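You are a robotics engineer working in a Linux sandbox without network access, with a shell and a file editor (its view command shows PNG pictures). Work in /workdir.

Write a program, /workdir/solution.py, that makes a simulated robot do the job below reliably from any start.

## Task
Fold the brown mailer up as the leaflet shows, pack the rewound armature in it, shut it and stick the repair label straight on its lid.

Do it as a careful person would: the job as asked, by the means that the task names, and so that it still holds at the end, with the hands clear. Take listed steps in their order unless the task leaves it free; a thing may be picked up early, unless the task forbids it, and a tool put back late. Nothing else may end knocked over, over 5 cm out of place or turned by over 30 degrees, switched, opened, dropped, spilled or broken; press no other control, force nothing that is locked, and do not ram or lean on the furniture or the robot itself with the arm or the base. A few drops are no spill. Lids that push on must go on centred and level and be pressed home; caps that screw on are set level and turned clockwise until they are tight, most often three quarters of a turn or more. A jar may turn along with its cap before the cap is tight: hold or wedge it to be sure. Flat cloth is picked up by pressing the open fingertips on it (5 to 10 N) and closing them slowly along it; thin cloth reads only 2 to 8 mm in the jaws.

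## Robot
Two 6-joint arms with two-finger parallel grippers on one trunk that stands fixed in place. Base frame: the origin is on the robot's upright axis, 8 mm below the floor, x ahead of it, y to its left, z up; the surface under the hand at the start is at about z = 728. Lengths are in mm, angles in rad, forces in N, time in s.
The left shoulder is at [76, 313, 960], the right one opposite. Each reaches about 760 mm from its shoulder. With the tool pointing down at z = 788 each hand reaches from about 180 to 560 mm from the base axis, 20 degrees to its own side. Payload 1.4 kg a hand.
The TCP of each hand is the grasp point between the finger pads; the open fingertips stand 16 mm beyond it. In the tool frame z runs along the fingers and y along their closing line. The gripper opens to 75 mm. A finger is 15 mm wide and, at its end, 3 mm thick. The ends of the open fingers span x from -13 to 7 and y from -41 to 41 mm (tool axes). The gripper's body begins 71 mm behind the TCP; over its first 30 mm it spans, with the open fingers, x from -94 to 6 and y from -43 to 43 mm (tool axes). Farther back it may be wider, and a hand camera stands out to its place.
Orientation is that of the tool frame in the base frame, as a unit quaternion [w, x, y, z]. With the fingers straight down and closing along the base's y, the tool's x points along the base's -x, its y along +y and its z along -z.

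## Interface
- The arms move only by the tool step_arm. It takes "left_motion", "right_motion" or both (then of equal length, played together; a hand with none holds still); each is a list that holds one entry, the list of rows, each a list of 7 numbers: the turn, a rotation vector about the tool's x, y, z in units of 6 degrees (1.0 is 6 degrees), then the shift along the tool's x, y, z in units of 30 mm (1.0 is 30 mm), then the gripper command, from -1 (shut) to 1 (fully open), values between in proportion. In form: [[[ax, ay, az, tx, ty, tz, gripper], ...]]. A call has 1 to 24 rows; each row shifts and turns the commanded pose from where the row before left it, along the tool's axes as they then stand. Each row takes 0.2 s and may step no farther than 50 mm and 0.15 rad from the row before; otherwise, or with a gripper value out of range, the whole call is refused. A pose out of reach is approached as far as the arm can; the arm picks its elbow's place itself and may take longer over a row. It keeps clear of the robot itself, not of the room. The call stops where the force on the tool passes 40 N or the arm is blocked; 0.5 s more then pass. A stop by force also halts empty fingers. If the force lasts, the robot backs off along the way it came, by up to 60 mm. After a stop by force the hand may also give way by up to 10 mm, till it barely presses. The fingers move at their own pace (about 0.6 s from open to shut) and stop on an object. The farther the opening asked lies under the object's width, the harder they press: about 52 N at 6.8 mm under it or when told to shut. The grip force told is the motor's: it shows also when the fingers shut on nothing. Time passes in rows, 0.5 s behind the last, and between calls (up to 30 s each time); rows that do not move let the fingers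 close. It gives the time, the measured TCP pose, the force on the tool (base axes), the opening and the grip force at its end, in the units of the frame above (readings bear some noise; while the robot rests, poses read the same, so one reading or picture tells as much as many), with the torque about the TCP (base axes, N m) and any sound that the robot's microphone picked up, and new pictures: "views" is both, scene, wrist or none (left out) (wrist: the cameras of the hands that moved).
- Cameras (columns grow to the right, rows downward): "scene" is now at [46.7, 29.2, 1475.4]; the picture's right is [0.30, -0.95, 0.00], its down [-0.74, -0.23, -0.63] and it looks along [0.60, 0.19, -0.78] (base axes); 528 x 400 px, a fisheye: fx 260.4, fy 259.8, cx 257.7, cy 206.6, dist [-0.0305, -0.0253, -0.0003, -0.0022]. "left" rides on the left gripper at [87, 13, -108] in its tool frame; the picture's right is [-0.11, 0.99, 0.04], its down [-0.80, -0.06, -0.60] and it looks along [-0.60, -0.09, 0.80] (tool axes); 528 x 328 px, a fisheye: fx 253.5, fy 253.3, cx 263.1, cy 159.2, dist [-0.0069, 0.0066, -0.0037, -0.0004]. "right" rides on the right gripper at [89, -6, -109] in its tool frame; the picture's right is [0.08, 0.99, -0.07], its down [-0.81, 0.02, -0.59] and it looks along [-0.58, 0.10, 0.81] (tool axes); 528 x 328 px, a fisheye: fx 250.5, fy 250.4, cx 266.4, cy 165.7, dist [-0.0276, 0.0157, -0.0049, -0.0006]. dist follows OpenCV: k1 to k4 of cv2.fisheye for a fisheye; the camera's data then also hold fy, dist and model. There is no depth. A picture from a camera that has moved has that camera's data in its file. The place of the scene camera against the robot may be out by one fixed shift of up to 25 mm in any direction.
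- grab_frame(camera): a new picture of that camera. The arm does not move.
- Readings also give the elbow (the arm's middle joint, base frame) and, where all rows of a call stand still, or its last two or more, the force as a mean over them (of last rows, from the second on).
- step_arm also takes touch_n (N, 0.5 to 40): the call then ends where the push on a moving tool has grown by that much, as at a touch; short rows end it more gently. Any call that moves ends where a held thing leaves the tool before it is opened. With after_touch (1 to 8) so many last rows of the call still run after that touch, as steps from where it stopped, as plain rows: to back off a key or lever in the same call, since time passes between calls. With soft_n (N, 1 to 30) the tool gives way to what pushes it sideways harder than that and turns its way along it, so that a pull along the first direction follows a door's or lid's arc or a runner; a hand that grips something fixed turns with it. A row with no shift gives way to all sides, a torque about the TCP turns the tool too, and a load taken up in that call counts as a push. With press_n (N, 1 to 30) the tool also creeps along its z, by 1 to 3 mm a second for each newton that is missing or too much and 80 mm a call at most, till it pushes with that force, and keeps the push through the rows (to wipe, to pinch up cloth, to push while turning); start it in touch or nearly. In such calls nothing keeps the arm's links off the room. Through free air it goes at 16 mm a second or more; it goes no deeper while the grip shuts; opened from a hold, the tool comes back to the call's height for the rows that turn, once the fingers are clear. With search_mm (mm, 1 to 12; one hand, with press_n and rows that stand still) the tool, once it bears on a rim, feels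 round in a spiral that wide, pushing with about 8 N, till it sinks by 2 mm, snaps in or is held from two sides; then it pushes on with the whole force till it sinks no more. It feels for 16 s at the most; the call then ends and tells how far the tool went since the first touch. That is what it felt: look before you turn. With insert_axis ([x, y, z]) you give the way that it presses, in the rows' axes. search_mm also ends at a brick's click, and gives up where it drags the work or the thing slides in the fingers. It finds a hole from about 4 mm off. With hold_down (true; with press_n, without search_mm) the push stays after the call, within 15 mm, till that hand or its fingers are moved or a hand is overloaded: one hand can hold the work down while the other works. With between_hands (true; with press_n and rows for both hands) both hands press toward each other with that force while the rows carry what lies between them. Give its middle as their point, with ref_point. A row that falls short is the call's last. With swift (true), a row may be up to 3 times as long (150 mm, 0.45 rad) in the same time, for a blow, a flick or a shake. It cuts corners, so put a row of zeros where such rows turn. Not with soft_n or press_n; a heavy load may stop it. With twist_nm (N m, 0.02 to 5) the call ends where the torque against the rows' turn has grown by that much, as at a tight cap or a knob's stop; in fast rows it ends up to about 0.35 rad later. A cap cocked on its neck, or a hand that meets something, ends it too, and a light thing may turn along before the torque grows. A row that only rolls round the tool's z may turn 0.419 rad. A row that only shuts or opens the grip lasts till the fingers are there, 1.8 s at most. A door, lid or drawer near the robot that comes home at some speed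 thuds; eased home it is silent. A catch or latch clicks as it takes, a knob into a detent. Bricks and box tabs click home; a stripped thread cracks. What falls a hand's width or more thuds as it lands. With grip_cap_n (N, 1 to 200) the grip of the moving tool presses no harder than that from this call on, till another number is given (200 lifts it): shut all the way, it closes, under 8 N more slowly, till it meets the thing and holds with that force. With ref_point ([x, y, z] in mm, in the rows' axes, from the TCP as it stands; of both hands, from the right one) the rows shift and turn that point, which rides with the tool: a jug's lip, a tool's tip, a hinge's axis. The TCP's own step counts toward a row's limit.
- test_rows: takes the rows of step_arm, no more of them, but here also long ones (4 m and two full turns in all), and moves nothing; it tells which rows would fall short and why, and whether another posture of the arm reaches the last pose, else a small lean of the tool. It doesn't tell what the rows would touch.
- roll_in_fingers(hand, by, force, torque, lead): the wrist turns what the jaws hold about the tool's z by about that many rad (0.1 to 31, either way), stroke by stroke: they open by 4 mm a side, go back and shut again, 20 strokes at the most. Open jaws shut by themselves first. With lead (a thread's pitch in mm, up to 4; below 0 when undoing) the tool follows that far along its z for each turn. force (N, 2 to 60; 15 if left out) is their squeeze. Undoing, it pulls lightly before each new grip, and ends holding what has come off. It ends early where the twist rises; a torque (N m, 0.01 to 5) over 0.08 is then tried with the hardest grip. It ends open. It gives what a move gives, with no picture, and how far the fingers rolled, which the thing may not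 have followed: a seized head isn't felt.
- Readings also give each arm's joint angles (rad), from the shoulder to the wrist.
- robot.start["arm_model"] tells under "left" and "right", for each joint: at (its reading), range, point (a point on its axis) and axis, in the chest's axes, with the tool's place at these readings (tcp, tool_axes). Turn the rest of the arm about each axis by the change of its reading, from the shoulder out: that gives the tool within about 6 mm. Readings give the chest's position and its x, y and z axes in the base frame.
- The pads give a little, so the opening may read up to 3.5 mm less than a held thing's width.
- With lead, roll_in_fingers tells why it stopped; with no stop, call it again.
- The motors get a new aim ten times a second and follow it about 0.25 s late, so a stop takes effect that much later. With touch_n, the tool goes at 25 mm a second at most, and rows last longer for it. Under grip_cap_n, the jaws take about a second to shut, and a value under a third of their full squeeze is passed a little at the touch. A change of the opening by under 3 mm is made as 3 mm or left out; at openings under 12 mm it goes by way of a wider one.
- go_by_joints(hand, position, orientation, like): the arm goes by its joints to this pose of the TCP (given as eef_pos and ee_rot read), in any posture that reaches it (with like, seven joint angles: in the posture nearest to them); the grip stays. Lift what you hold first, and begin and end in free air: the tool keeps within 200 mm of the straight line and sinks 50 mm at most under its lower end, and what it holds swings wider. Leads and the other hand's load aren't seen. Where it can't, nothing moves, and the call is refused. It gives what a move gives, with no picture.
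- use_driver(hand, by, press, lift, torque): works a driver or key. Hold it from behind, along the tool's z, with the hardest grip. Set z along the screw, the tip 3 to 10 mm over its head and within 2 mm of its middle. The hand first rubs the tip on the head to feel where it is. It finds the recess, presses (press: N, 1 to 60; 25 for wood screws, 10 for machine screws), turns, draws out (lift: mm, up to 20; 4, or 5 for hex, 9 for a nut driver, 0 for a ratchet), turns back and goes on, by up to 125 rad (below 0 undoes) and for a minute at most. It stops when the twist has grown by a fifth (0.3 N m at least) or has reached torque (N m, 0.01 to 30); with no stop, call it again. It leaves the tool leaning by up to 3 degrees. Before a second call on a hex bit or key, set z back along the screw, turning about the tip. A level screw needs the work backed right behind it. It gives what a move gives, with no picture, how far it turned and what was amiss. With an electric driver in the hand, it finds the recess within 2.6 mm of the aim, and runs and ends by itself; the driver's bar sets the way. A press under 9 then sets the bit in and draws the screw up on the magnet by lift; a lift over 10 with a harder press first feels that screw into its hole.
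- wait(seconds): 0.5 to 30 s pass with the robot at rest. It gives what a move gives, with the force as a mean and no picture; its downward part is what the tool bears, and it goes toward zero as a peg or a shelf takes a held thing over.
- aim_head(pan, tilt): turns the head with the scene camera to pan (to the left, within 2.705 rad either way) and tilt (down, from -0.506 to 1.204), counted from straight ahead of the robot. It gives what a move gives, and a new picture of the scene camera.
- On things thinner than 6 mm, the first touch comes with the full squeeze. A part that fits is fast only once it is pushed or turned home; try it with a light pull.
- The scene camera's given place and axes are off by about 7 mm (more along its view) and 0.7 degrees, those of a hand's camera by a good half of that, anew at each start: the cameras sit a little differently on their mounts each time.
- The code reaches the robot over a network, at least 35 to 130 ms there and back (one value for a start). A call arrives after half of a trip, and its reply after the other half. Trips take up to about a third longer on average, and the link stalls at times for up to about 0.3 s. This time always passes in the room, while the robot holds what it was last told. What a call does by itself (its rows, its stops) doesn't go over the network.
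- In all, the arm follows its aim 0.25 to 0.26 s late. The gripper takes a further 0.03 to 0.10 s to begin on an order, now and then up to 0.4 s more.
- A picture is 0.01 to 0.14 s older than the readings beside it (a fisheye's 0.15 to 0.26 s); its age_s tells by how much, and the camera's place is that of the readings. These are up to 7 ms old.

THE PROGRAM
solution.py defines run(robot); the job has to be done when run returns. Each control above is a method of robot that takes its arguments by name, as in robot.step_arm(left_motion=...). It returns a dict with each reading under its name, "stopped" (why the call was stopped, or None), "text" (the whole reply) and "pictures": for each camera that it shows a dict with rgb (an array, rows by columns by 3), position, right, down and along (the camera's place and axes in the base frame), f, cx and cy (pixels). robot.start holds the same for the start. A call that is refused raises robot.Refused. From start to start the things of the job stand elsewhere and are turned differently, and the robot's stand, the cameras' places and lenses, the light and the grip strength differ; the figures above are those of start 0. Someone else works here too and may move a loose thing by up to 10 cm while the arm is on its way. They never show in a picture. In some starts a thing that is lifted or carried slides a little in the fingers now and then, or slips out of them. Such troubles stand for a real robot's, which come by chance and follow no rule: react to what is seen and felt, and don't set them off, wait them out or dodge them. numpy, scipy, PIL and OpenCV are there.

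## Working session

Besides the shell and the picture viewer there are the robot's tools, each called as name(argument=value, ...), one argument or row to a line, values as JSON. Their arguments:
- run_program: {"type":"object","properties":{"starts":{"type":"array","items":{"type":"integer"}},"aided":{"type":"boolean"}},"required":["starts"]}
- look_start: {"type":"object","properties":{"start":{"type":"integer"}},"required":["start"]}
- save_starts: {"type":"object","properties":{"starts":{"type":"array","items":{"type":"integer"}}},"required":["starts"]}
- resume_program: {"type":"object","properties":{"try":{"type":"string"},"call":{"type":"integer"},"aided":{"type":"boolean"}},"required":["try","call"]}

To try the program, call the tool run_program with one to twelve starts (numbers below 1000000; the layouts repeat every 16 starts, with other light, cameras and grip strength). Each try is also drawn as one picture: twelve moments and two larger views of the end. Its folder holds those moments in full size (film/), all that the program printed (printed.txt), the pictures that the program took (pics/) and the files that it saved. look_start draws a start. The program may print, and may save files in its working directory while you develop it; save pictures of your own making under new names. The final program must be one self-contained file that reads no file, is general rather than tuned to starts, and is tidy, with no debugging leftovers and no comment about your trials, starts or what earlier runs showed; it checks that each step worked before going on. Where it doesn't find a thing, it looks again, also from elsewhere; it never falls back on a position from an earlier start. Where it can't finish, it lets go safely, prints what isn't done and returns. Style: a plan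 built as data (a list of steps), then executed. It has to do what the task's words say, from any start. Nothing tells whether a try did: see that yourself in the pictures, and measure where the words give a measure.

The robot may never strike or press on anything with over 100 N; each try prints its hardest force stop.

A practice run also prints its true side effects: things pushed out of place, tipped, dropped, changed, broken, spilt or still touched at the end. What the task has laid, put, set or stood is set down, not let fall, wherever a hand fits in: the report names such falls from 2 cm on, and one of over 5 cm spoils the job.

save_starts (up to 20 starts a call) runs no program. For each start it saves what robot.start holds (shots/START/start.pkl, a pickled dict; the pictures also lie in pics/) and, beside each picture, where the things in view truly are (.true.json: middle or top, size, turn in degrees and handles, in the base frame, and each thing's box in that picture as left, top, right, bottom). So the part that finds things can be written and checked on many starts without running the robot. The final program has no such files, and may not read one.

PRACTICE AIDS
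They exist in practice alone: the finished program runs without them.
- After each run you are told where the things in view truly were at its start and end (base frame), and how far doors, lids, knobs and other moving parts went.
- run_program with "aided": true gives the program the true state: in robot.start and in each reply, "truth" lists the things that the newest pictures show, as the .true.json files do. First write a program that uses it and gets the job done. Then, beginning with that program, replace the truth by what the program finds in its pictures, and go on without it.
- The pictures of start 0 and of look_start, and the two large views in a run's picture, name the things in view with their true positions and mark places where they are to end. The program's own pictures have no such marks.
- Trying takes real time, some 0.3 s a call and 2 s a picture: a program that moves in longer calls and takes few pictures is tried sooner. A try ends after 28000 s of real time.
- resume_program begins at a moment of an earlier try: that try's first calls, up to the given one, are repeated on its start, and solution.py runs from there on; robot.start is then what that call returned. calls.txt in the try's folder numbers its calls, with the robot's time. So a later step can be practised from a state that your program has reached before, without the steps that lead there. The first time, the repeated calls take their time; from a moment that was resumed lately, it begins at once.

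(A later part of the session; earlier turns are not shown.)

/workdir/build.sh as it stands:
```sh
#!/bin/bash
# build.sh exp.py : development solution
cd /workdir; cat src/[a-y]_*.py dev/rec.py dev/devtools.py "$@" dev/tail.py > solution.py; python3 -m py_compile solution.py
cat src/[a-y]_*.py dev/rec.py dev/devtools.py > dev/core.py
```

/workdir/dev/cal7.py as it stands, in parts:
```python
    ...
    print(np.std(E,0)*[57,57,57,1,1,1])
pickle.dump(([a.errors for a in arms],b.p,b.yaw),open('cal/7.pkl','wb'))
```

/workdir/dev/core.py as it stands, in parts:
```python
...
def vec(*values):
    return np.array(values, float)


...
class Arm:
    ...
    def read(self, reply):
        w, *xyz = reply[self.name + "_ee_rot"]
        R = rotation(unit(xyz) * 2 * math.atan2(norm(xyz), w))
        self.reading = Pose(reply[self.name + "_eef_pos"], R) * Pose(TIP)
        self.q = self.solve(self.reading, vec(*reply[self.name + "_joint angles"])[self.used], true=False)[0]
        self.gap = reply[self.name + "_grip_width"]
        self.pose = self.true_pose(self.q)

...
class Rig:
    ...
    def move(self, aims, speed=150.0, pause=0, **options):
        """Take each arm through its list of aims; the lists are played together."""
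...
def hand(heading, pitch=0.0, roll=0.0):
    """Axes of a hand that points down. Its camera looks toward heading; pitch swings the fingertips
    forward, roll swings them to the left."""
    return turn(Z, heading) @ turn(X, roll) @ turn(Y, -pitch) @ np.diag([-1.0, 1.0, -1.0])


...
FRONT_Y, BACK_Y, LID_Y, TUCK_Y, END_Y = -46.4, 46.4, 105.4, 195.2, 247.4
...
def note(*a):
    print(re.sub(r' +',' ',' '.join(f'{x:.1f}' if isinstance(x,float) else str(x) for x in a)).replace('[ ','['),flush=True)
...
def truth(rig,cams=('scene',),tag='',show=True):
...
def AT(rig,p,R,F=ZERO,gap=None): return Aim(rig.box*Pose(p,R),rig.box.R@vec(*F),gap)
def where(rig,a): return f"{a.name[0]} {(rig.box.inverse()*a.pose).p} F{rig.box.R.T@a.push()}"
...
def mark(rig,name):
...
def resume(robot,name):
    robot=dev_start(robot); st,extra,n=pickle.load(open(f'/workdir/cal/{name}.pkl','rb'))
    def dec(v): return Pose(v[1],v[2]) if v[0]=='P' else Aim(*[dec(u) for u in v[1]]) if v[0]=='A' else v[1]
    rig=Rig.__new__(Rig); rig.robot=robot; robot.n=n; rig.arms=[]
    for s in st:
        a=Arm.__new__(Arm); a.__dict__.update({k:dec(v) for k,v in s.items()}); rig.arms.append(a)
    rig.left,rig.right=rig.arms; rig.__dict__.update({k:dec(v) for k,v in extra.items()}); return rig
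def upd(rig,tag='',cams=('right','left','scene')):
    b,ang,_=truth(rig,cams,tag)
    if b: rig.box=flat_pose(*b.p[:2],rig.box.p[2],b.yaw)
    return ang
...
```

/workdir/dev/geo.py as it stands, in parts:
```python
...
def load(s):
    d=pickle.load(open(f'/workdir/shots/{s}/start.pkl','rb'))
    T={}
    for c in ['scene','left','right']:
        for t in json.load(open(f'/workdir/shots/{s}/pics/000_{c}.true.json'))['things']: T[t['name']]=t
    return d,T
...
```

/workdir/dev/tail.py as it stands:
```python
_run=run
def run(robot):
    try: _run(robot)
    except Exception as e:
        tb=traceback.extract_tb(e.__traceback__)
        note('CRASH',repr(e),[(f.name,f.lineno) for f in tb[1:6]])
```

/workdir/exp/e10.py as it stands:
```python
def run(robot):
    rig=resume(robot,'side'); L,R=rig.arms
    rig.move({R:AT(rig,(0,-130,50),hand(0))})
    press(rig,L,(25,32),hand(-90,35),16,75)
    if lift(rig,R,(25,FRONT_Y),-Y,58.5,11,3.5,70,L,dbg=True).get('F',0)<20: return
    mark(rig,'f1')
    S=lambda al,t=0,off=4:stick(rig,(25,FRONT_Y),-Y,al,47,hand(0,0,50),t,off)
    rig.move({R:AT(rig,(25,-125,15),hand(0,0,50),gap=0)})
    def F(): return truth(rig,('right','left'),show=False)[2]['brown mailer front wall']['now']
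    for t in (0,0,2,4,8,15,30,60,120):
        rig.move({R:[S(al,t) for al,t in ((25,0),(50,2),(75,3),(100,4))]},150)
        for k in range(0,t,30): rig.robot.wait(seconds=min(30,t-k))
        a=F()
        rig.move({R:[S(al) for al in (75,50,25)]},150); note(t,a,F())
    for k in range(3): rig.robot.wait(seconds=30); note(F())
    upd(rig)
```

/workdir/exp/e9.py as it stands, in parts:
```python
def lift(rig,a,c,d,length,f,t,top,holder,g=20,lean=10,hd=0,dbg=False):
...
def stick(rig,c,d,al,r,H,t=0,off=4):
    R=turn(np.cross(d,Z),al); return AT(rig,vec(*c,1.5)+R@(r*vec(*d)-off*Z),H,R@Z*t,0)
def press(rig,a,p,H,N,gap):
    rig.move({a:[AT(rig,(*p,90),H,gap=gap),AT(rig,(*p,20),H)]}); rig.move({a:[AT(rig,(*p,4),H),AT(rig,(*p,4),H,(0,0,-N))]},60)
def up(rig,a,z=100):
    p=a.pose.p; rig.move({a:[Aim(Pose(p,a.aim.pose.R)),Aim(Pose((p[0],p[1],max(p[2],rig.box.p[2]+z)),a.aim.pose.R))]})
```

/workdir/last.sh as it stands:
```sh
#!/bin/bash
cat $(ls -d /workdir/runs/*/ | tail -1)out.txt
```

```bash
cd /workdir && ./last.sh
```

```text
[25.5 -100.3 0. ] r [25.5 -90.5 2. ] F[0.1 10.2 -3.5] l [21.2 31.8 3.4] F[0.1 -5.8 -17.1]
[25.2 -99.8 0.8] r [25.2 -89.9 2.7] F[-0.1 10.9 2.2]
#38 ([347.0, -51.0, 725.0], -15.0, 0) 
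[25.6 -99.6 6. ] r [25.6 -89.8 7.8] F[0.4 10.7 4.1]
#42 ([347.0, -51.0, 725.0], -15.0, 0) F=5
[25.3 -99. 12.7] r [25.2 -89.1 14.4] F[0.3 11.3 2.7]
#46 ([347.0, -51.0, 726.0], -15.0, 2) B=2 F=7
[25.3 -98.5 16.6] r [25.2 -88.6 18.2] F[0.3 11.1 2.7]
#50 ([347.0, -51.0, 727.0], -15.0, 3) B=3 F=8
[25.1 -98.2 21.8] r [25. -88.3 23.3] F[-0.2 10.3 2.6]
#54 ([347.0, -50.0, 728.0], -15.0, 5) B=4 F=8
[25.4 -99.2 24.9] r [25.4 -89.4 26.6] F[-0.2 9.3 1.7]
#58 ([347.0, -50.0, 729.0], -15.0, 6) B=6 F=8 Lo=1 Ro=1
[25.3 -99. 27.5] r [25.3 -89.2 29.4] F[-0.5 8.7 2. ]
#62 ([347.0, -50.0, 730.0], -15.0, 7) B=6 F=8 Lo=1 Ro=1
[25.5 -98.8 30. ] r [25.5 -89. 31.9] F[-0.5 8.7 1.6]
#66 ([347.0, -50.0, 731.0], -15.0, 8) B=7 F=9 Lo=1 Ro=1
[24.9 -98.1 32.6] r [25. -88.4 34.7] F[-1.1 9. 1.3]
#70 ([347.0, -50.0, 731.0], -15.0, 8) B=8 F=9 Lo=1 Ro=1
[24.7 -97.7 31.8] r [24.8 -88. 33.9] F[-1.4 10.4 0.2]
#74 ([347.0, -50.0, 731.0], -15.0, 8) B=8 F=9 Lo=1 Ro=1
#78 free ([347.0, -50.0, 724.0], -15.0, 0) 
```

```bash
cd /workdir && python3 - <<'E'
s=open('exp/e10.py').read()
s=s.replace("press(rig,L,(25,32),hand(-90,35),16,75)","press(rig,L,(25,-5),hand(0,0,-45),16,0)").replace("11,3.5,70,L","11,4,60,L")
s=s.replace("    mark(rig,'f1')\n","    mark(rig,'f1'); up(rig,L,20); press(rig,L,(25,20),hand(0,0,-45),15,0)\n")
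open('exp/e10.py','w').write(s)
import pickle,numpy as np
np.set_printoptions(precision=4,suppress=True)
for e in pickle.load(open('cal/7.pkl','rb'))[0]: print(e['sag'],e['play'])
E
./build.sh exp/e2.py exp/e9.py exp/e10.py
```

```text
[0.     0.0003 0.0012 0.0067 0.0027 0.0003] [-0.      0.      0.      0.0018  0.0011  0.0024]
[0.     0.0014 0.0015 0.0041 0.0067 0.0007] [-0.     -0.     -0.      0.0011  0.0013  0.0063]
```

resume_program(
  try="025_start7",
  call=28,
  aided=true,
)

```text
start 7: the program ran to its end; ended at 56 s after 50 calls; force stops 0; side effects: post box is still touched; picture: runs/030_start7/film.png
truly, at the start (base frame, mm): brown mailer middle [335.0, 4.0, 724.0], turned -75.0 degrees; rewound armature middle [213.0, 337.0, 741.0], turned 52.0 degrees; brown mailer inside top [339.0, 5.0, 726.0], turned -75.0 degrees; repair label middle [413.0, -435.0, 798.0], turned -54.0 degrees; brown mailer left back ear middle [378.0, 134.0, 724.0], turned to 0.0 degrees (shut 90.0, open 0.0); brown mailer left outer wall middle [302.0, 128.0, 724.0], turned to -0.0 degrees (shut 90.0, open 0.0); brown mailer left wall top middle [294.0, 160.0, 724.0], turned to -0.0 degrees (shut 90.0, open 0.0); brown mailer left lid wing middle [453.0, 147.0, 724.0], turned to 0.0 degrees (shut 90.0, open 0.0); brown mailer left inner wall middle [286.0, 191.0, 724.0], turned to -0.0 degrees (shut 90.0, open 0.0); brown mailer back wall middle [408.0, 24.0, 724.0], turned to -0.0 degrees (shut 90.0, open 0.0); brown mailer right inner wall middle [383.0, -182.0, 724.0], turned to -0.0 degrees (shut 90.0, open 0.0); brown mailer left front ear middle [234.0, 97.0, 724.0], turned to -0.0 degrees (shut 90.0, open 0.0); brown mailer right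 wall top middle [375.0, -151.0, 724.0], turned to -0.0 degrees (shut 90.0, open 0.0); brown mailer lid middle [480.0, 42.0, 724.0], turned to -0.0 degrees (shut 90.0, open 0.0); brown mailer right outer wall middle [367.0, -119.0, 724.0], turned to -0.0 degrees (shut 90.0, open 0.0); brown mailer right front ear middle [292.0, -126.0, 724.0], turned to -0.0 degrees (shut 90.0, open 0.0)
truly, at the end (base frame, mm): brown mailer middle [348.0, -50.0, 724.0], turned -15.0 degrees; rewound armature middle [213.0, 337.0, 741.0], turned 52.0 degrees; brown mailer inside top [349.0, -46.0, 726.0], turned -15.0 degrees; repair label middle [413.0, -435.0, 798.0], turned -54.0 degrees; brown mailer front wall middle [328.0, -123.0, 725.0], turned to 0.5 degrees (shut 90.0, open 0.0); brown mailer back wall middle [367.0, 24.0, 724.0], turned to -0.0 degrees (shut 90.0, open 0.0); brown mailer right outer wall middle [471.0, -82.0, 725.0], turned to 0.1 degrees (shut 90.0, open 0.0); brown mailer right back ear middle [478.0, -7.0, 725.0], turned to 0.1 degrees (shut 90.0, open 0.0); brown mailer right front ear middle [440.0, -151.0, 725.0], turned to 0.0 degrees (shut 90.0, open 0.0); brown mailer right wall top middle [503.0, -91.0, 725.0], turned to 0.0 degrees (shut 90.0, open 0.0); brown mailer lid middle [386.0, 96.0, 725.0], turned to 0.0 degrees (shut 90.0, open 0.0); brown mailer left outer wall middle [224.0, -17.0, 725.0], turned to 0.1 degrees (shut 90.0, open 0.0); brown mailer left front ear middle [218.0, -93.0, 725.0], turned to 0.0 degrees (shut 90.0, open 0.0); brown mailer left back ear middle [255.0, 51.0, 725.0], turned to 0.1 degrees (shut 90.0, open 0.0); brown mailer right lid wing middle [490.0, 68.0, 725.0], turned to 0.0 degrees (shut 90.0, open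 0.0); brown mailer right inner wall middle [534.0, -99.0, 725.0], turned to 0.0 degrees (shut 90.0, open 0.0)
truly, parts that move: brown mailer left back ear turns from 90 (shut) to 0 (open) degrees: 0 at the start, 0 to 0.1 on the way, 0.1 at the end; brown mailer left outer wall turns from 90 (shut) to 0 (open) degrees: -0 at the start, -0 to 0.1 on the way, 0.1 at the end; brown mailer left wall top turns from 90 (shut) to 0 (open) degrees: -0 at the start, -0 to -0 on the way, -0 at the end; brown mailer left lid wing turns from 90 (shut) to 0 (open) degrees: 0 at the start, 0 to 0 on the way, 0 at the end; brown mailer left inner wall turns from 90 (shut) to 0 (open) degrees: -0 at the start, -0 to -0 on the way, -0 at the end; brown mailer back wall turns from 90 (shut) to 0 (open) degrees: -0 at the start, -0 to -0 on the way, -0 at the end; brown mailer right inner wall turns from 90 (shut) to 0 (open) degrees: -0 at the start, -0 to -0 on the way, 0 at the end; brown mailer left front ear turns from 90 (shut) to 0 (open) degrees: -0 at the start, -0 to -0 on the way, 0 at the end
```

```bash
cd /workdir && ./last.sh
```

```text
[25.2 -100.4 0.1] r [25.3 -90.6 2. ] F[-0. 10.3 -3.3] l [22.5 -5.9 -0.3] F[0.3 -4.9 -14.9]
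[25.1 -100. 0.6] r [25.2 -90.1 2.5] F[-0.2 10.6 3.2]
#38 ([347.0, -51.0, 724.0], -15.0, 0) 
[25.2 -99.5 7.6] r [25.2 -89.6 9.4] F[0.3 11. 3.3]
#42 ([347.0, -51.0, 724.0], -15.0, 0) F=7
[25. -99.1 10.9] r [25. -89.3 12.7] F[0.3 10.9 3.7]
#46 ([347.0, -51.0, 724.0], -15.0, 0) F=10
[25.2 -98.3 14.5] r [25.2 -88.4 16.2] F[0.3 10.7 4. ]
#50 ([347.0, -51.0, 724.0], -15.0, 0) F=14
[40.9 -45.6 34.2] r [40.4 -36.2 37.5] F[0. 3.1 3. ]
#54 ([348.0, -50.0, 724.0], -15.0, 0) 
[42.9 -37.6 46.2] r [42.5 -28.4 50. ] F[-0.5 0.1 1.3]
#58 ([348.0, -50.0, 724.0], -15.0, 0) 
[38.6 -45.2 44.2] r [38.4 -35.9 47.9] F[-0.1 0. 1.8]
#62 ([348.0, -50.0, 724.0], -15.0, 0) 
[36.5 -47.7 45.8] r [36.3 -38.5 49.6] F[0. -0.3 1.7]
#66 ([348.0, -50.0, 724.0], -15.0, 0) 
[33.2 -48.8 48.6] r [33.1 -39.6 52.4] F[0. -0.5 1.5]
#70 ([348.0, -50.0, 724.0], -15.0, 0) 
[31. -48.1 50.1] r [30.9 -38.9 54. ] F[0.1 -0.5 1.8]
#74 ([348.0, -50.0, 724.0], -15.0, 0) 
#78 free ([348.0, -50.0, 724.0], -15.0, 0) 
```

```bash
cd /workdir && cat > exp/e10.py <<'E'
def run(robot):
    rig=resume(robot,'side'); L,R=rig.arms; x=25
    rig.move({R:AT(rig,(0,-130,50),hand(0))})
    press(rig,L,(x,70),hand(0,0,-45),15,0)
    if lift(rig,R,(x,BACK_Y),-Y,151.2,8,2,35,L).get('B',0)<5: return
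    mark(rig,'x1')
    S=lambda al,t=0,off=4:stick(rig,(x,FRONT_Y),-Y,al,47,hand(0,0,50),t,off)
    rig.move({R:[AT(rig,(x,-130,30),hand(0,0,50),gap=0),AT(rig,(x,-125,5),hand(0,0,50),gap=0),AT(rig,(x,-96,5),hand(0,0,50),gap=0)]},80); note(where(rig,R))
    up(rig,L,35); rig.move({L:[AT(rig,(x,5,35),hand(0,0,-45)),AT(rig,(x,5,4),hand(0,0,-45)),AT(rig,(x,5,4),hand(0,0,-45),(0,0,-16))]},60); note(where(rig,L),where(rig,R)); upd(rig)
    for al in (12,25,40): rig.move({R:S(al,3)._replace(force=rig.box.R@vec(0,3,3))},60); note(where(rig,R)); upd(rig)
    def F(): return truth(rig,('right','left'),show=False)[2]['brown mailer front wall']['now']
    for t in (0,0,2,4,8,15,30,60,120):
        rig.move({R:[S(al,t) for al,t in ((40,2),(55,2),(75,3),(95,4))]},150)
        for k in range(0,t,30): rig.robot.wait(seconds=min(30,t-k))
        a=F()
        rig.move({R:[S(al) for al in (75,50,30)]},150); note(t,a,F())
    for k in range(3): rig.robot.wait(seconds=30); note(F())
    upd(rig)
E
./build.sh exp/e2.py exp/e9.py exp/e10.py
```

```text
(no output)
```

resume_program(
  try="025_start7",
  call=28,
  aided=true,
)

```text
start 7: the program ran to its end; ended at 48 s after 14 calls; force stops 0; side effects: post box back is still touched; picture: runs/031_start7/film.png
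truly, at the start (base frame, mm): brown mailer middle [335.0, 4.0, 724.0], turned -75.0 degrees; rewound armature middle [213.0, 337.0, 741.0], turned 52.0 degrees; brown mailer inside top [339.0, 5.0, 726.0], turned -75.0 degrees; repair label middle [413.0, -435.0, 798.0], turned -54.0 degrees; brown mailer left back ear middle [378.0, 134.0, 724.0], turned to 0.0 degrees (shut 90.0, open 0.0); brown mailer left outer wall middle [302.0, 128.0, 724.0], turned to -0.0 degrees (shut 90.0, open 0.0); brown mailer left wall top middle [294.0, 160.0, 724.0], turned to -0.0 degrees (shut 90.0, open 0.0); brown mailer left lid wing middle [453.0, 147.0, 724.0], turned to 0.0 degrees (shut 90.0, open 0.0); brown mailer left inner wall middle [286.0, 191.0, 724.0], turned to -0.0 degrees (shut 90.0, open 0.0); brown mailer back wall middle [408.0, 24.0, 724.0], turned to -0.0 degrees (shut 90.0, open 0.0); brown mailer right inner wall middle [383.0, -182.0, 724.0], turned to -0.0 degrees (shut 90.0, open 0.0); brown mailer left front ear middle [234.0, 97.0, 724.0], turned to -0.0 degrees (shut 90.0, open 0.0); brown mailer right wall top middle [375.0, -151.0, 724.0], turned to -0.0 degrees (shut 90.0, open 0.0); brown mailer lid middle [480.0, 42.0, 724.0], turned to -0.0 degrees (shut 90.0, open 0.0); brown mailer right outer wall middle [367.0, -119.0, 724.0], turned to -0.0 degrees (shut 90.0, open 0.0); brown mailer right front ear middle [292.0, -126.0, 724.0], turned to -0.0 degrees (shut 90.0, open 0.0)
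truly, at the end (base frame, mm): brown mailer middle [347.0, -51.0, 727.0], turned -15.0 degrees; rewound armature middle [213.0, 337.0, 741.0], turned 52.0 degrees; brown mailer inside top [348.0, -47.0, 728.0], turned -15.0 degrees; repair label middle [413.0, -435.0, 798.0], turned -54.0 degrees; brown mailer back wall middle [366.0, 23.0, 724.0], turned to 3.0 degrees (shut 90.0, open 0.0); brown mailer lid middle [385.0, 94.0, 725.0], turned to 0.2 degrees (shut 90.0, open 0.0); brown mailer front wall middle [328.0, -124.0, 731.0], turned to -0.1 degrees (shut 90.0, open 0.0); brown mailer right back ear middle [477.0, -8.0, 725.0], turned to 0.1 degrees (shut 90.0, open 0.0); brown mailer right lid wing middle [490.0, 67.0, 725.0], turned to 0.0 degrees (shut 90.0, open 0.0); brown mailer right front ear middle [440.0, -152.0, 731.0], turned to 0.0 degrees (shut 90.0, open 0.0); brown mailer right outer wall middle [471.0, -83.0, 727.0], turned to 0.5 degrees (shut 90.0, open 0.0); brown mailer left back ear middle [255.0, 50.0, 725.0], turned to 0.1 degrees (shut 90.0, open 0.0); brown mailer tuck flap middle [403.0, 163.0, 725.0], turned to -0.0 degrees (shut 90.0, open 0.0); brown mailer left lid wing middle [281.0, 122.0, 725.0], turned to 0.0 degrees (shut 90.0, open 0.0); brown mailer left front ear middle [217.0, -94.0, 731.0], turned to 0.0 degrees (shut 90.0, open 0.0); brown mailer right wall top middle [503.0, -92.0, 727.0], turned to 0.0 degrees (shut 90.0, open 0.0)
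truly, parts that move: brown mailer left back ear turns from 90 (shut) to 0 (open) degrees: 0 at the start, 0 to 0.1 on the way, 0.1 at the end; brown mailer left outer wall turns from 90 (shut) to 0 (open) degrees: -0 at the start, -0 to 0.4 on the way, 0.4 at the end; brown mailer left wall top turns from 90 (shut) to 0 (open) degrees: -0 at the start, -0 to -0 on the way, 0 at the end; brown mailer left lid wing turns from 90 (shut) to 0 (open) degrees: 0 at the start, 0 to 0 on the way, 0 at the end; brown mailer left inner wall turns from 90 (shut) to 0 (open) degrees: -0 at the start, -0 to -0 on the way, -0 at the end; brown mailer back wall turns from 90 (shut) to 0 (open) degrees: -0 at the start, -0 to 3 on the way, 3 at the end; brown mailer right inner wall turns from 90 (shut) to 0 (open) degrees: -0 at the start, -0 to -0 on the way, 0 at the end; brown mailer left front ear turns from 90 (shut) to 0 (open) degrees: -0 at the start, -0 to -0 on the way, 0 at the end
```

```bash
cd /workdir && ./last.sh
```

```text
[25.5 -101.5 -0. ] r [25.5 -91.7 1.8] F[-0.3 7.6 -3.2] l [24.5 69.8 0.1] F[-0. -3.5 -13.8]
[31.1 -45.5 90.8] r [31. -35.9 93.7] F[0.1 1.5 0.5]
#38 ([347.0, -51.0, 727.0], -15.0, 3) B=2
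#42 free ([347.0, -51.0, 727.0], -15.0, 3) B=3
```

```bash
cd /workdir && ls && cat build.sh && cat src/a_base.py src/b_arm.py
```

```text
__pycache__
build.sh
cal
dev
exp
last.sh
pics
runs
shots
solution.py
src
start0
tmp
#!/bin/bash
# build.sh exp.py : development solution
cd /workdir; cat src/[a-y]_*.py dev/rec.py dev/devtools.py "$@" dev/tail.py > solution.py; python3 -m py_compile solution.py
cat src/[a-y]_*.py dev/rec.py dev/devtools.py > dev/core.py
"""Fold a roll-end mailer, pack an armature in it, shut it and label its lid.

Lengths are in mm, forces in N; angles are in degrees unless they are joint angles or rotation vectors.
The mailer's own frame has its origin on the bench under the middle of its floor, x along its length,
y toward the lid and z up.
"""
import math
from collections import namedtuple

import cv2
import numpy as np
from scipy import ndimage
from scipy.optimize import least_squares

X, Y, Z = np.eye(3)
ZERO = np.zeros(3)


class Trouble(Exception):
    """A step did not work."""


# ---------------------------------------------------------------- geometry

def vec(*values):
    return np.array(values, float)


def norm(v):
    return float(np.linalg.norm(v))


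def unit(v):
    return np.asarray(v, float) / norm(v)


def sin(degrees):
    return math.sin(math.radians(degrees))


def cos(degrees):
    return math.cos(math.radians(degrees))


def bearing(v):
    return math.degrees(math.atan2(v[1], v[0]))


def wrap(degrees, period=360.0):
    return (degrees + period / 2) % period - period / 2


def rotation(rotvec):
    return cv2.Rodrigues(np.asarray(rotvec, float))[0]


def rotvec(matrix):
    """Rotation vector of a matrix, exact also for very small turns."""
    half = vec(matrix[2, 1] - matrix[1, 2], matrix[0, 2] - matrix[2, 0], matrix[1, 0] - matrix[0, 1]) / 2
    sine, cosine = norm(half), (np.trace(matrix) - 1) / 2
    if cosine < -0.9:
        return cv2.Rodrigues(np.ascontiguousarray(matrix))[0].ravel()
    return half * math.atan2(sine, cosine) / sine if sine > 1e-12 else half


def turn(axis, degrees):
    return rotation(unit(axis) * math.radians(degrees))


class Pose:
    """A frame: its origin p and its axes, the columns of R."""

    def __init__(self, p=ZERO, R=np.eye(3)):
        self.p, self.R = np.array(p, float), np.array(R, float)

    def __call__(self, points):
        return np.asarray(points, float) @ self.R.T + self.p

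    def __mul__(self, other):
        return Pose(self(other.p), self.R @ other.R)

    def inverse(self):
        return Pose(-self.R.T @ self.p, self.R.T)

    def nudged(self, twist):
        """Turned about its origin by twist[:3] and shifted by twist[3:]."""
        return Pose(self.p + twist[3:], rotation(twist[:3]) @ self.R)

    def twist_to(self, other):
        return np.r_[rotvec(other.R @ self.R.T), other.p - self.p]

    def toward(self, other, share):
        return self.nudged(share * self.twist_to(other))

    @property
    def yaw(self):
        return bearing(self.R[:, 0])


def flat_pose(x, y, z, yaw):
    return Pose((x, y, z), turn(Z, yaw))


def hinge(point, axis, degrees):
    """The motion of turning about a line."""
    R = turn(axis, degrees)
    return Pose(np.asarray(point, float) - R @ point, R)


# ---------------------------------------------------------------- the arms

TIP = vec(0, 0, 16)                                  # the fingertips, from the TCP
SPRINGS = vec(80, 80, 80, 10, 10, 10) * 1000         # N mm per rad
STICTION = np.radians([0.15, 0.33, 0.25, 0.23, 0.32, 0.2])
ELBOW_BENT = vec(-9, -9, 0.6, -9, -9, -9)            # a straighter arm is too inexact
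LINK_MASSES = vec(1.47, 0.98, 0.47, 0.4, 0.6)
# How far each term of an arm's error is expected to be from nothing.
ERROR_TERMS = {
    "zero": vec(0.01, 0.015, 0.015, 0.06, 0.05, 0.05),
    "sag": vec(0.001, 0.002, 0.002, 0.006, 0.006, 0.006),
    "play": vec(0.001, 0.001, 0.001, 0.003, 0.003, 0.004),
    "shift": vec(15, 15, 15),
    "stand": vec(0.008, 0.008, 0.004, 3, 3, 3),
    "camera": vec(0.006, 0.006, 0.006, 3, 3, 3),
}

# Where the fingertips are to be, the force that they are to exert there, their opening, and a torque (N mm).
Aim = namedtuple("Aim", "pose force gap torque", defaults=(ZERO, None, ZERO))


def between(a, b, share):
    return Aim(a.pose.toward(b.pose, share), *(u + share * (v - u) for u, v in zip(a[1:], b[1:])))


class Arm:
    """Kinematics of one arm, with the errors between its readings and where it truly is."""

    def __init__(self, name, start):
        model = start["arm_model"][name]
        used = [i for i, (low, high) in enumerate(model["range"]) if high > low]
        chest = vec(*start["chest position"])
        self.name, self.used = name, used
        self.side = 1 if name == "left" else -1
        self.rest = vec(*model["at"])[used]
        self.low, self.high = np.array(model["range"])[used].T
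        self.points = np.array(model["point"])[used] + chest
        self.axes = np.array([unit(model["axis"][i]) for i in used])
        u, _, v = np.linalg.svd(np.array(model["tool_axes"]).T)
        self.tool = Pose(model["tcp"] + chest, u @ v) * Pose(TIP)
        self.errors = {key: 0 * spread for key, spread in ERROR_TERMS.items()}
        self.q = self.rest.copy()
        self.read(start)
        self.command = self.reading
        self.aim = Aim(self.pose, ZERO, 75.0)
        self.aim_q = self.q.copy()
        self.lead = np.zeros(6)
        self.trim = np.zeros(6)

    def chain(self, q):
        """Joint points, joint axes and the fingertips' pose by the maker's model."""
        R, t, points, axes = np.eye(3), ZERO, [], []
        for point, axis, angle in zip(self.points, self.axes, q - self.rest):
            points.append(R @ point + t)
            axes.append(R @ axis)
            R = R @ rotation(axis * angle)
            t = points[-1] - R @ point
        return np.array(points), np.array(axes), Pose(t, R) * self.tool

    def jacobian(self, q):
        points, axes, tip = self.chain(q)
        return np.c_[axes, np.cross(axes, tip.p - points)].T

    def posture(self, q):
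        """What the errors depend on: gravity's torque on each joint and the joints' rates per shift of the tool."""
        points, axes, tip = self.chain(q)
        middles = np.vstack([(points[1:4] + points[2:5]) / 2, points[5], tip((-40, 0, -96))])
        moments = np.array([LINK_MASSES[max(j - 1, 0):] @ (middles[max(j - 1, 0):] - points[j]) for j in range(6)])
        torque = 0.00981 * (axes[:, 1] * moments[:, 0] - axes[:, 0] * moments[:, 1])
        return torque, np.linalg.pinv(np.c_[axes, np.cross(axes, tip.p - points)].T)[:, 3:]

    def true_pose(self, q, errors=None, posture=None):
        """Where the fingertips truly are at the joint readings q."""
        e = errors or self.errors
        torque, rates = posture or self.posture(q)
        tip = self.chain(q + e["zero"] + e["sag"] * torque + e["play"] * np.tanh(torque / 0.05))[2]
        # The shift fades where the arm is nearly stretched.
        shift = e["shift"] * min(1.0, 0.1 / (np.abs(rates @ e["shift"]).max() + 1e-9))
        lean = rotation(e["stand"][:3])
        return Pose(self.points[0] + lean @ (tip.p - self.points[0]) + e["stand"][3:] + shift, lean @ tip.R)

    def solve(self, pose, q, true=True):
        """Joint readings near q that give the pose, and whether they do. Out of reach, the tool leans."""
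        weights = vec(40, 40, 40, 1, 1, 1)
        low, high = (np.maximum(self.low + 0.04, ELBOW_BENT), self.high - 0.04) if true else (-9.0, 9.0)
        for _ in range(40):
            twist = (self.true_pose(q) if true else self.chain(q)[2]).twist_to(pose)
            if norm(twist * weights) < 0.005:
                break
            J = self.jacobian(q) * weights[:, None]
            for _ in range(3):
                step = np.linalg.solve(J.T @ J + 4 * np.eye(6), J.T @ (twist * weights))
                J[:, ((q <= low) & (step < 0)) | ((q >= high) & (step > 0))] = 0
            last, q = q, np.clip(q + step * min(1.0, 0.3 / np.abs(step).max()), low, high)
            if np.abs(q - last).max() < 1e-5:
                break
        return q, norm(twist[:3]) < 0.01 and norm(twist[3:]) < 1.0

    def read(self, reply):
        w, *xyz = reply[self.name + "_ee_rot"]
        R = rotation(unit(xyz) * 2 * math.atan2(norm(xyz), w))
        self.reading = Pose(reply[self.name + "_eef_pos"], R) * Pose(TIP)
        self.q = self.solve(self.reading, vec(*reply[self.name + "_joint angles"])[self.used], true=False)[0]
        self.gap = reply[self.name + "_grip_width"]
        self.pose = self.true_pose(self.q)

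    def push(self):
        """The force that the joints' springs put on the fingertips."""
        strain = self.solve(self.command, self.q, true=False)[0] - self.q
        levers = self.jacobian(self.q)[3:].T / SPRINGS[:, None]
        return np.linalg.lstsq(levers, strain, rcond=None)[0]

    def row_to(self, aim):
        """Make aim the arm's aim; gives the row that commands it."""
        q, reached = self.solve(aim.pose, self.aim_q)
        if not reached:
            unreached(self, aim, q)
        self.lead = np.clip(self.lead + 2 * (q - self.aim_q), -STICTION, STICTION)
        self.trim = self.trim * math.exp(-norm(q - self.aim_q) / 0.15)
        self.aim, self.aim_q = aim, q
        strained = q + self.lead + self.trim + self.jacobian(q).T @ np.r_[aim.torque, aim.force] / SPRINGS
        step = self.command.inverse() * self.chain(np.clip(strained, self.low + 0.01, self.high - 0.01))[2]
        step = Pose(TIP) * step * Pose(-TIP)
        spin = rotvec(step.R)
        share = min(1.0, 0.149 / (norm(spin) + 1e-9), 49.5 / (norm(step.p) + 1e-9))
        self.command = self.command * Pose(-TIP) * Pose(share * step.p, rotation(share * spin)) * Pose(TIP)
        return [float(v) for v in (*(share * spin / math.radians(6)), *(share * step.p / 30), aim.gap / 37.5 - 1)]


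class Rig:
    """Both arms, moved by aims."""

    def __init__(self, robot):
        self.robot = robot
        self.left, self.right = self.arms = [Arm(name, robot.start) for name in ("left", "right")]
        self.heard = ""

    def take(self, reply):
        for arm in self.arms:
            arm.read(reply)
        self.heard += reply["text"]
        return reply

    def move(self, aims, speed=150.0, pause=0, **options):
        """Take each arm through its list of aims; the lists are played together."""
        aims = {arm: [path] if isinstance(path, Aim) else list(path) for arm, path in aims.items()}
        last = {arm: arm.aim for arm in aims}
        steps = []
        for k in range(max(map(len, aims.values()))):
            goal = {arm: path[min(k, len(path) - 1)] for arm, path in aims.items()}
            goal = {arm: aim._replace(gap=last[arm].gap) if aim.gap is None else aim for arm, aim in goal.items()}
            count = max(self.rows_between(last[arm], goal[arm], speed) for arm in aims)
            for share in np.arange(1, count + 1) / count:
                steps.append({arm: between(last[arm], aim, share) for arm, aim in goal.items()})
            last = goal
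        steps += [last] * pause
        for first in range(0, len(steps), 24):
            rows = {arm.name + "_motion": [[arm.row_to(step[arm]) for step in steps[first:first + 24]]] for arm in aims}
            reply = self.take(self.robot.step_arm(**rows, **options))
            if reply["stopped"] or "short by" in reply["text"]:
                note("STOPPED", reply["stopped"], [l for l in reply["text"].split("\n") if "short by" in l])
                for arm in aims:
                    self.rebase(arm)
                raise Trouble("an arm was stopped on its way")

    @staticmethod
    def rows_between(a, b, speed):
        twist = a.pose.twist_to(b.pose)
        way = max(norm(twist[3:]), 240 * norm(twist[:3]), abs(b.gap - a.gap))
        return max(1, math.ceil(way / (0.2 * speed)), math.ceil(norm(b.force - a.force) / 3))

    @staticmethod
    def rebase(arm):
        """After a stop the command lies where the tool got to."""
        arm.command, arm.aim_q = arm.reading, arm.q.copy()
        arm.aim = Aim(arm.pose, ZERO, arm.aim.gap)
        arm.lead, arm.trim = np.zeros(6), np.zeros(6)

    def jump(self, arm, pose):
        """Go by the joints through free air; the command is then known exactly."""
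        q, _ = arm.solve(pose, vec(0, 0.5, 1.5, 1.0, 1.57, 0))
        command = arm.chain(q)[2]
        spin = rotvec(command.R)
        quaternion = [math.cos(norm(spin) / 2), *(unit(spin) * math.sin(norm(spin) / 2))]
        like = np.zeros(7)
        like[arm.used] = q
        self.take(self.robot.go_by_joints(hand=arm.name, position=command(-TIP).tolist(),
                                          orientation=[float(v) for v in quaternion], like=like.tolist()))
        self.rebase(arm)
        arm.command, arm.aim_q, arm.aim = command, q, arm.aim._replace(pose=pose)

    def settle(self, *arms, within=0.8, tries=4):
        """In free air, trim the commands until the fingertips are at their aims."""
        for _ in range(tries):
            off = [arm for arm in arms if norm(arm.pose.p - arm.aim.pose.p) > within]
            if not off:
                return
            for arm in off:
                arm.trim = np.clip(arm.trim + 0.7 * (arm.aim_q - arm.q), -0.03, 0.03)
            self.move({arm: arm.aim for arm in off})


def hand(heading, pitch=0.0, roll=0.0):
    """Axes of a hand that points down. Its camera looks toward heading; pitch swings the fingertips
    forward, roll swings them to the left."""
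    return turn(Z, heading) @ turn(X, roll) @ turn(Y, -pitch) @ np.diag([-1.0, 1.0, -1.0])
```

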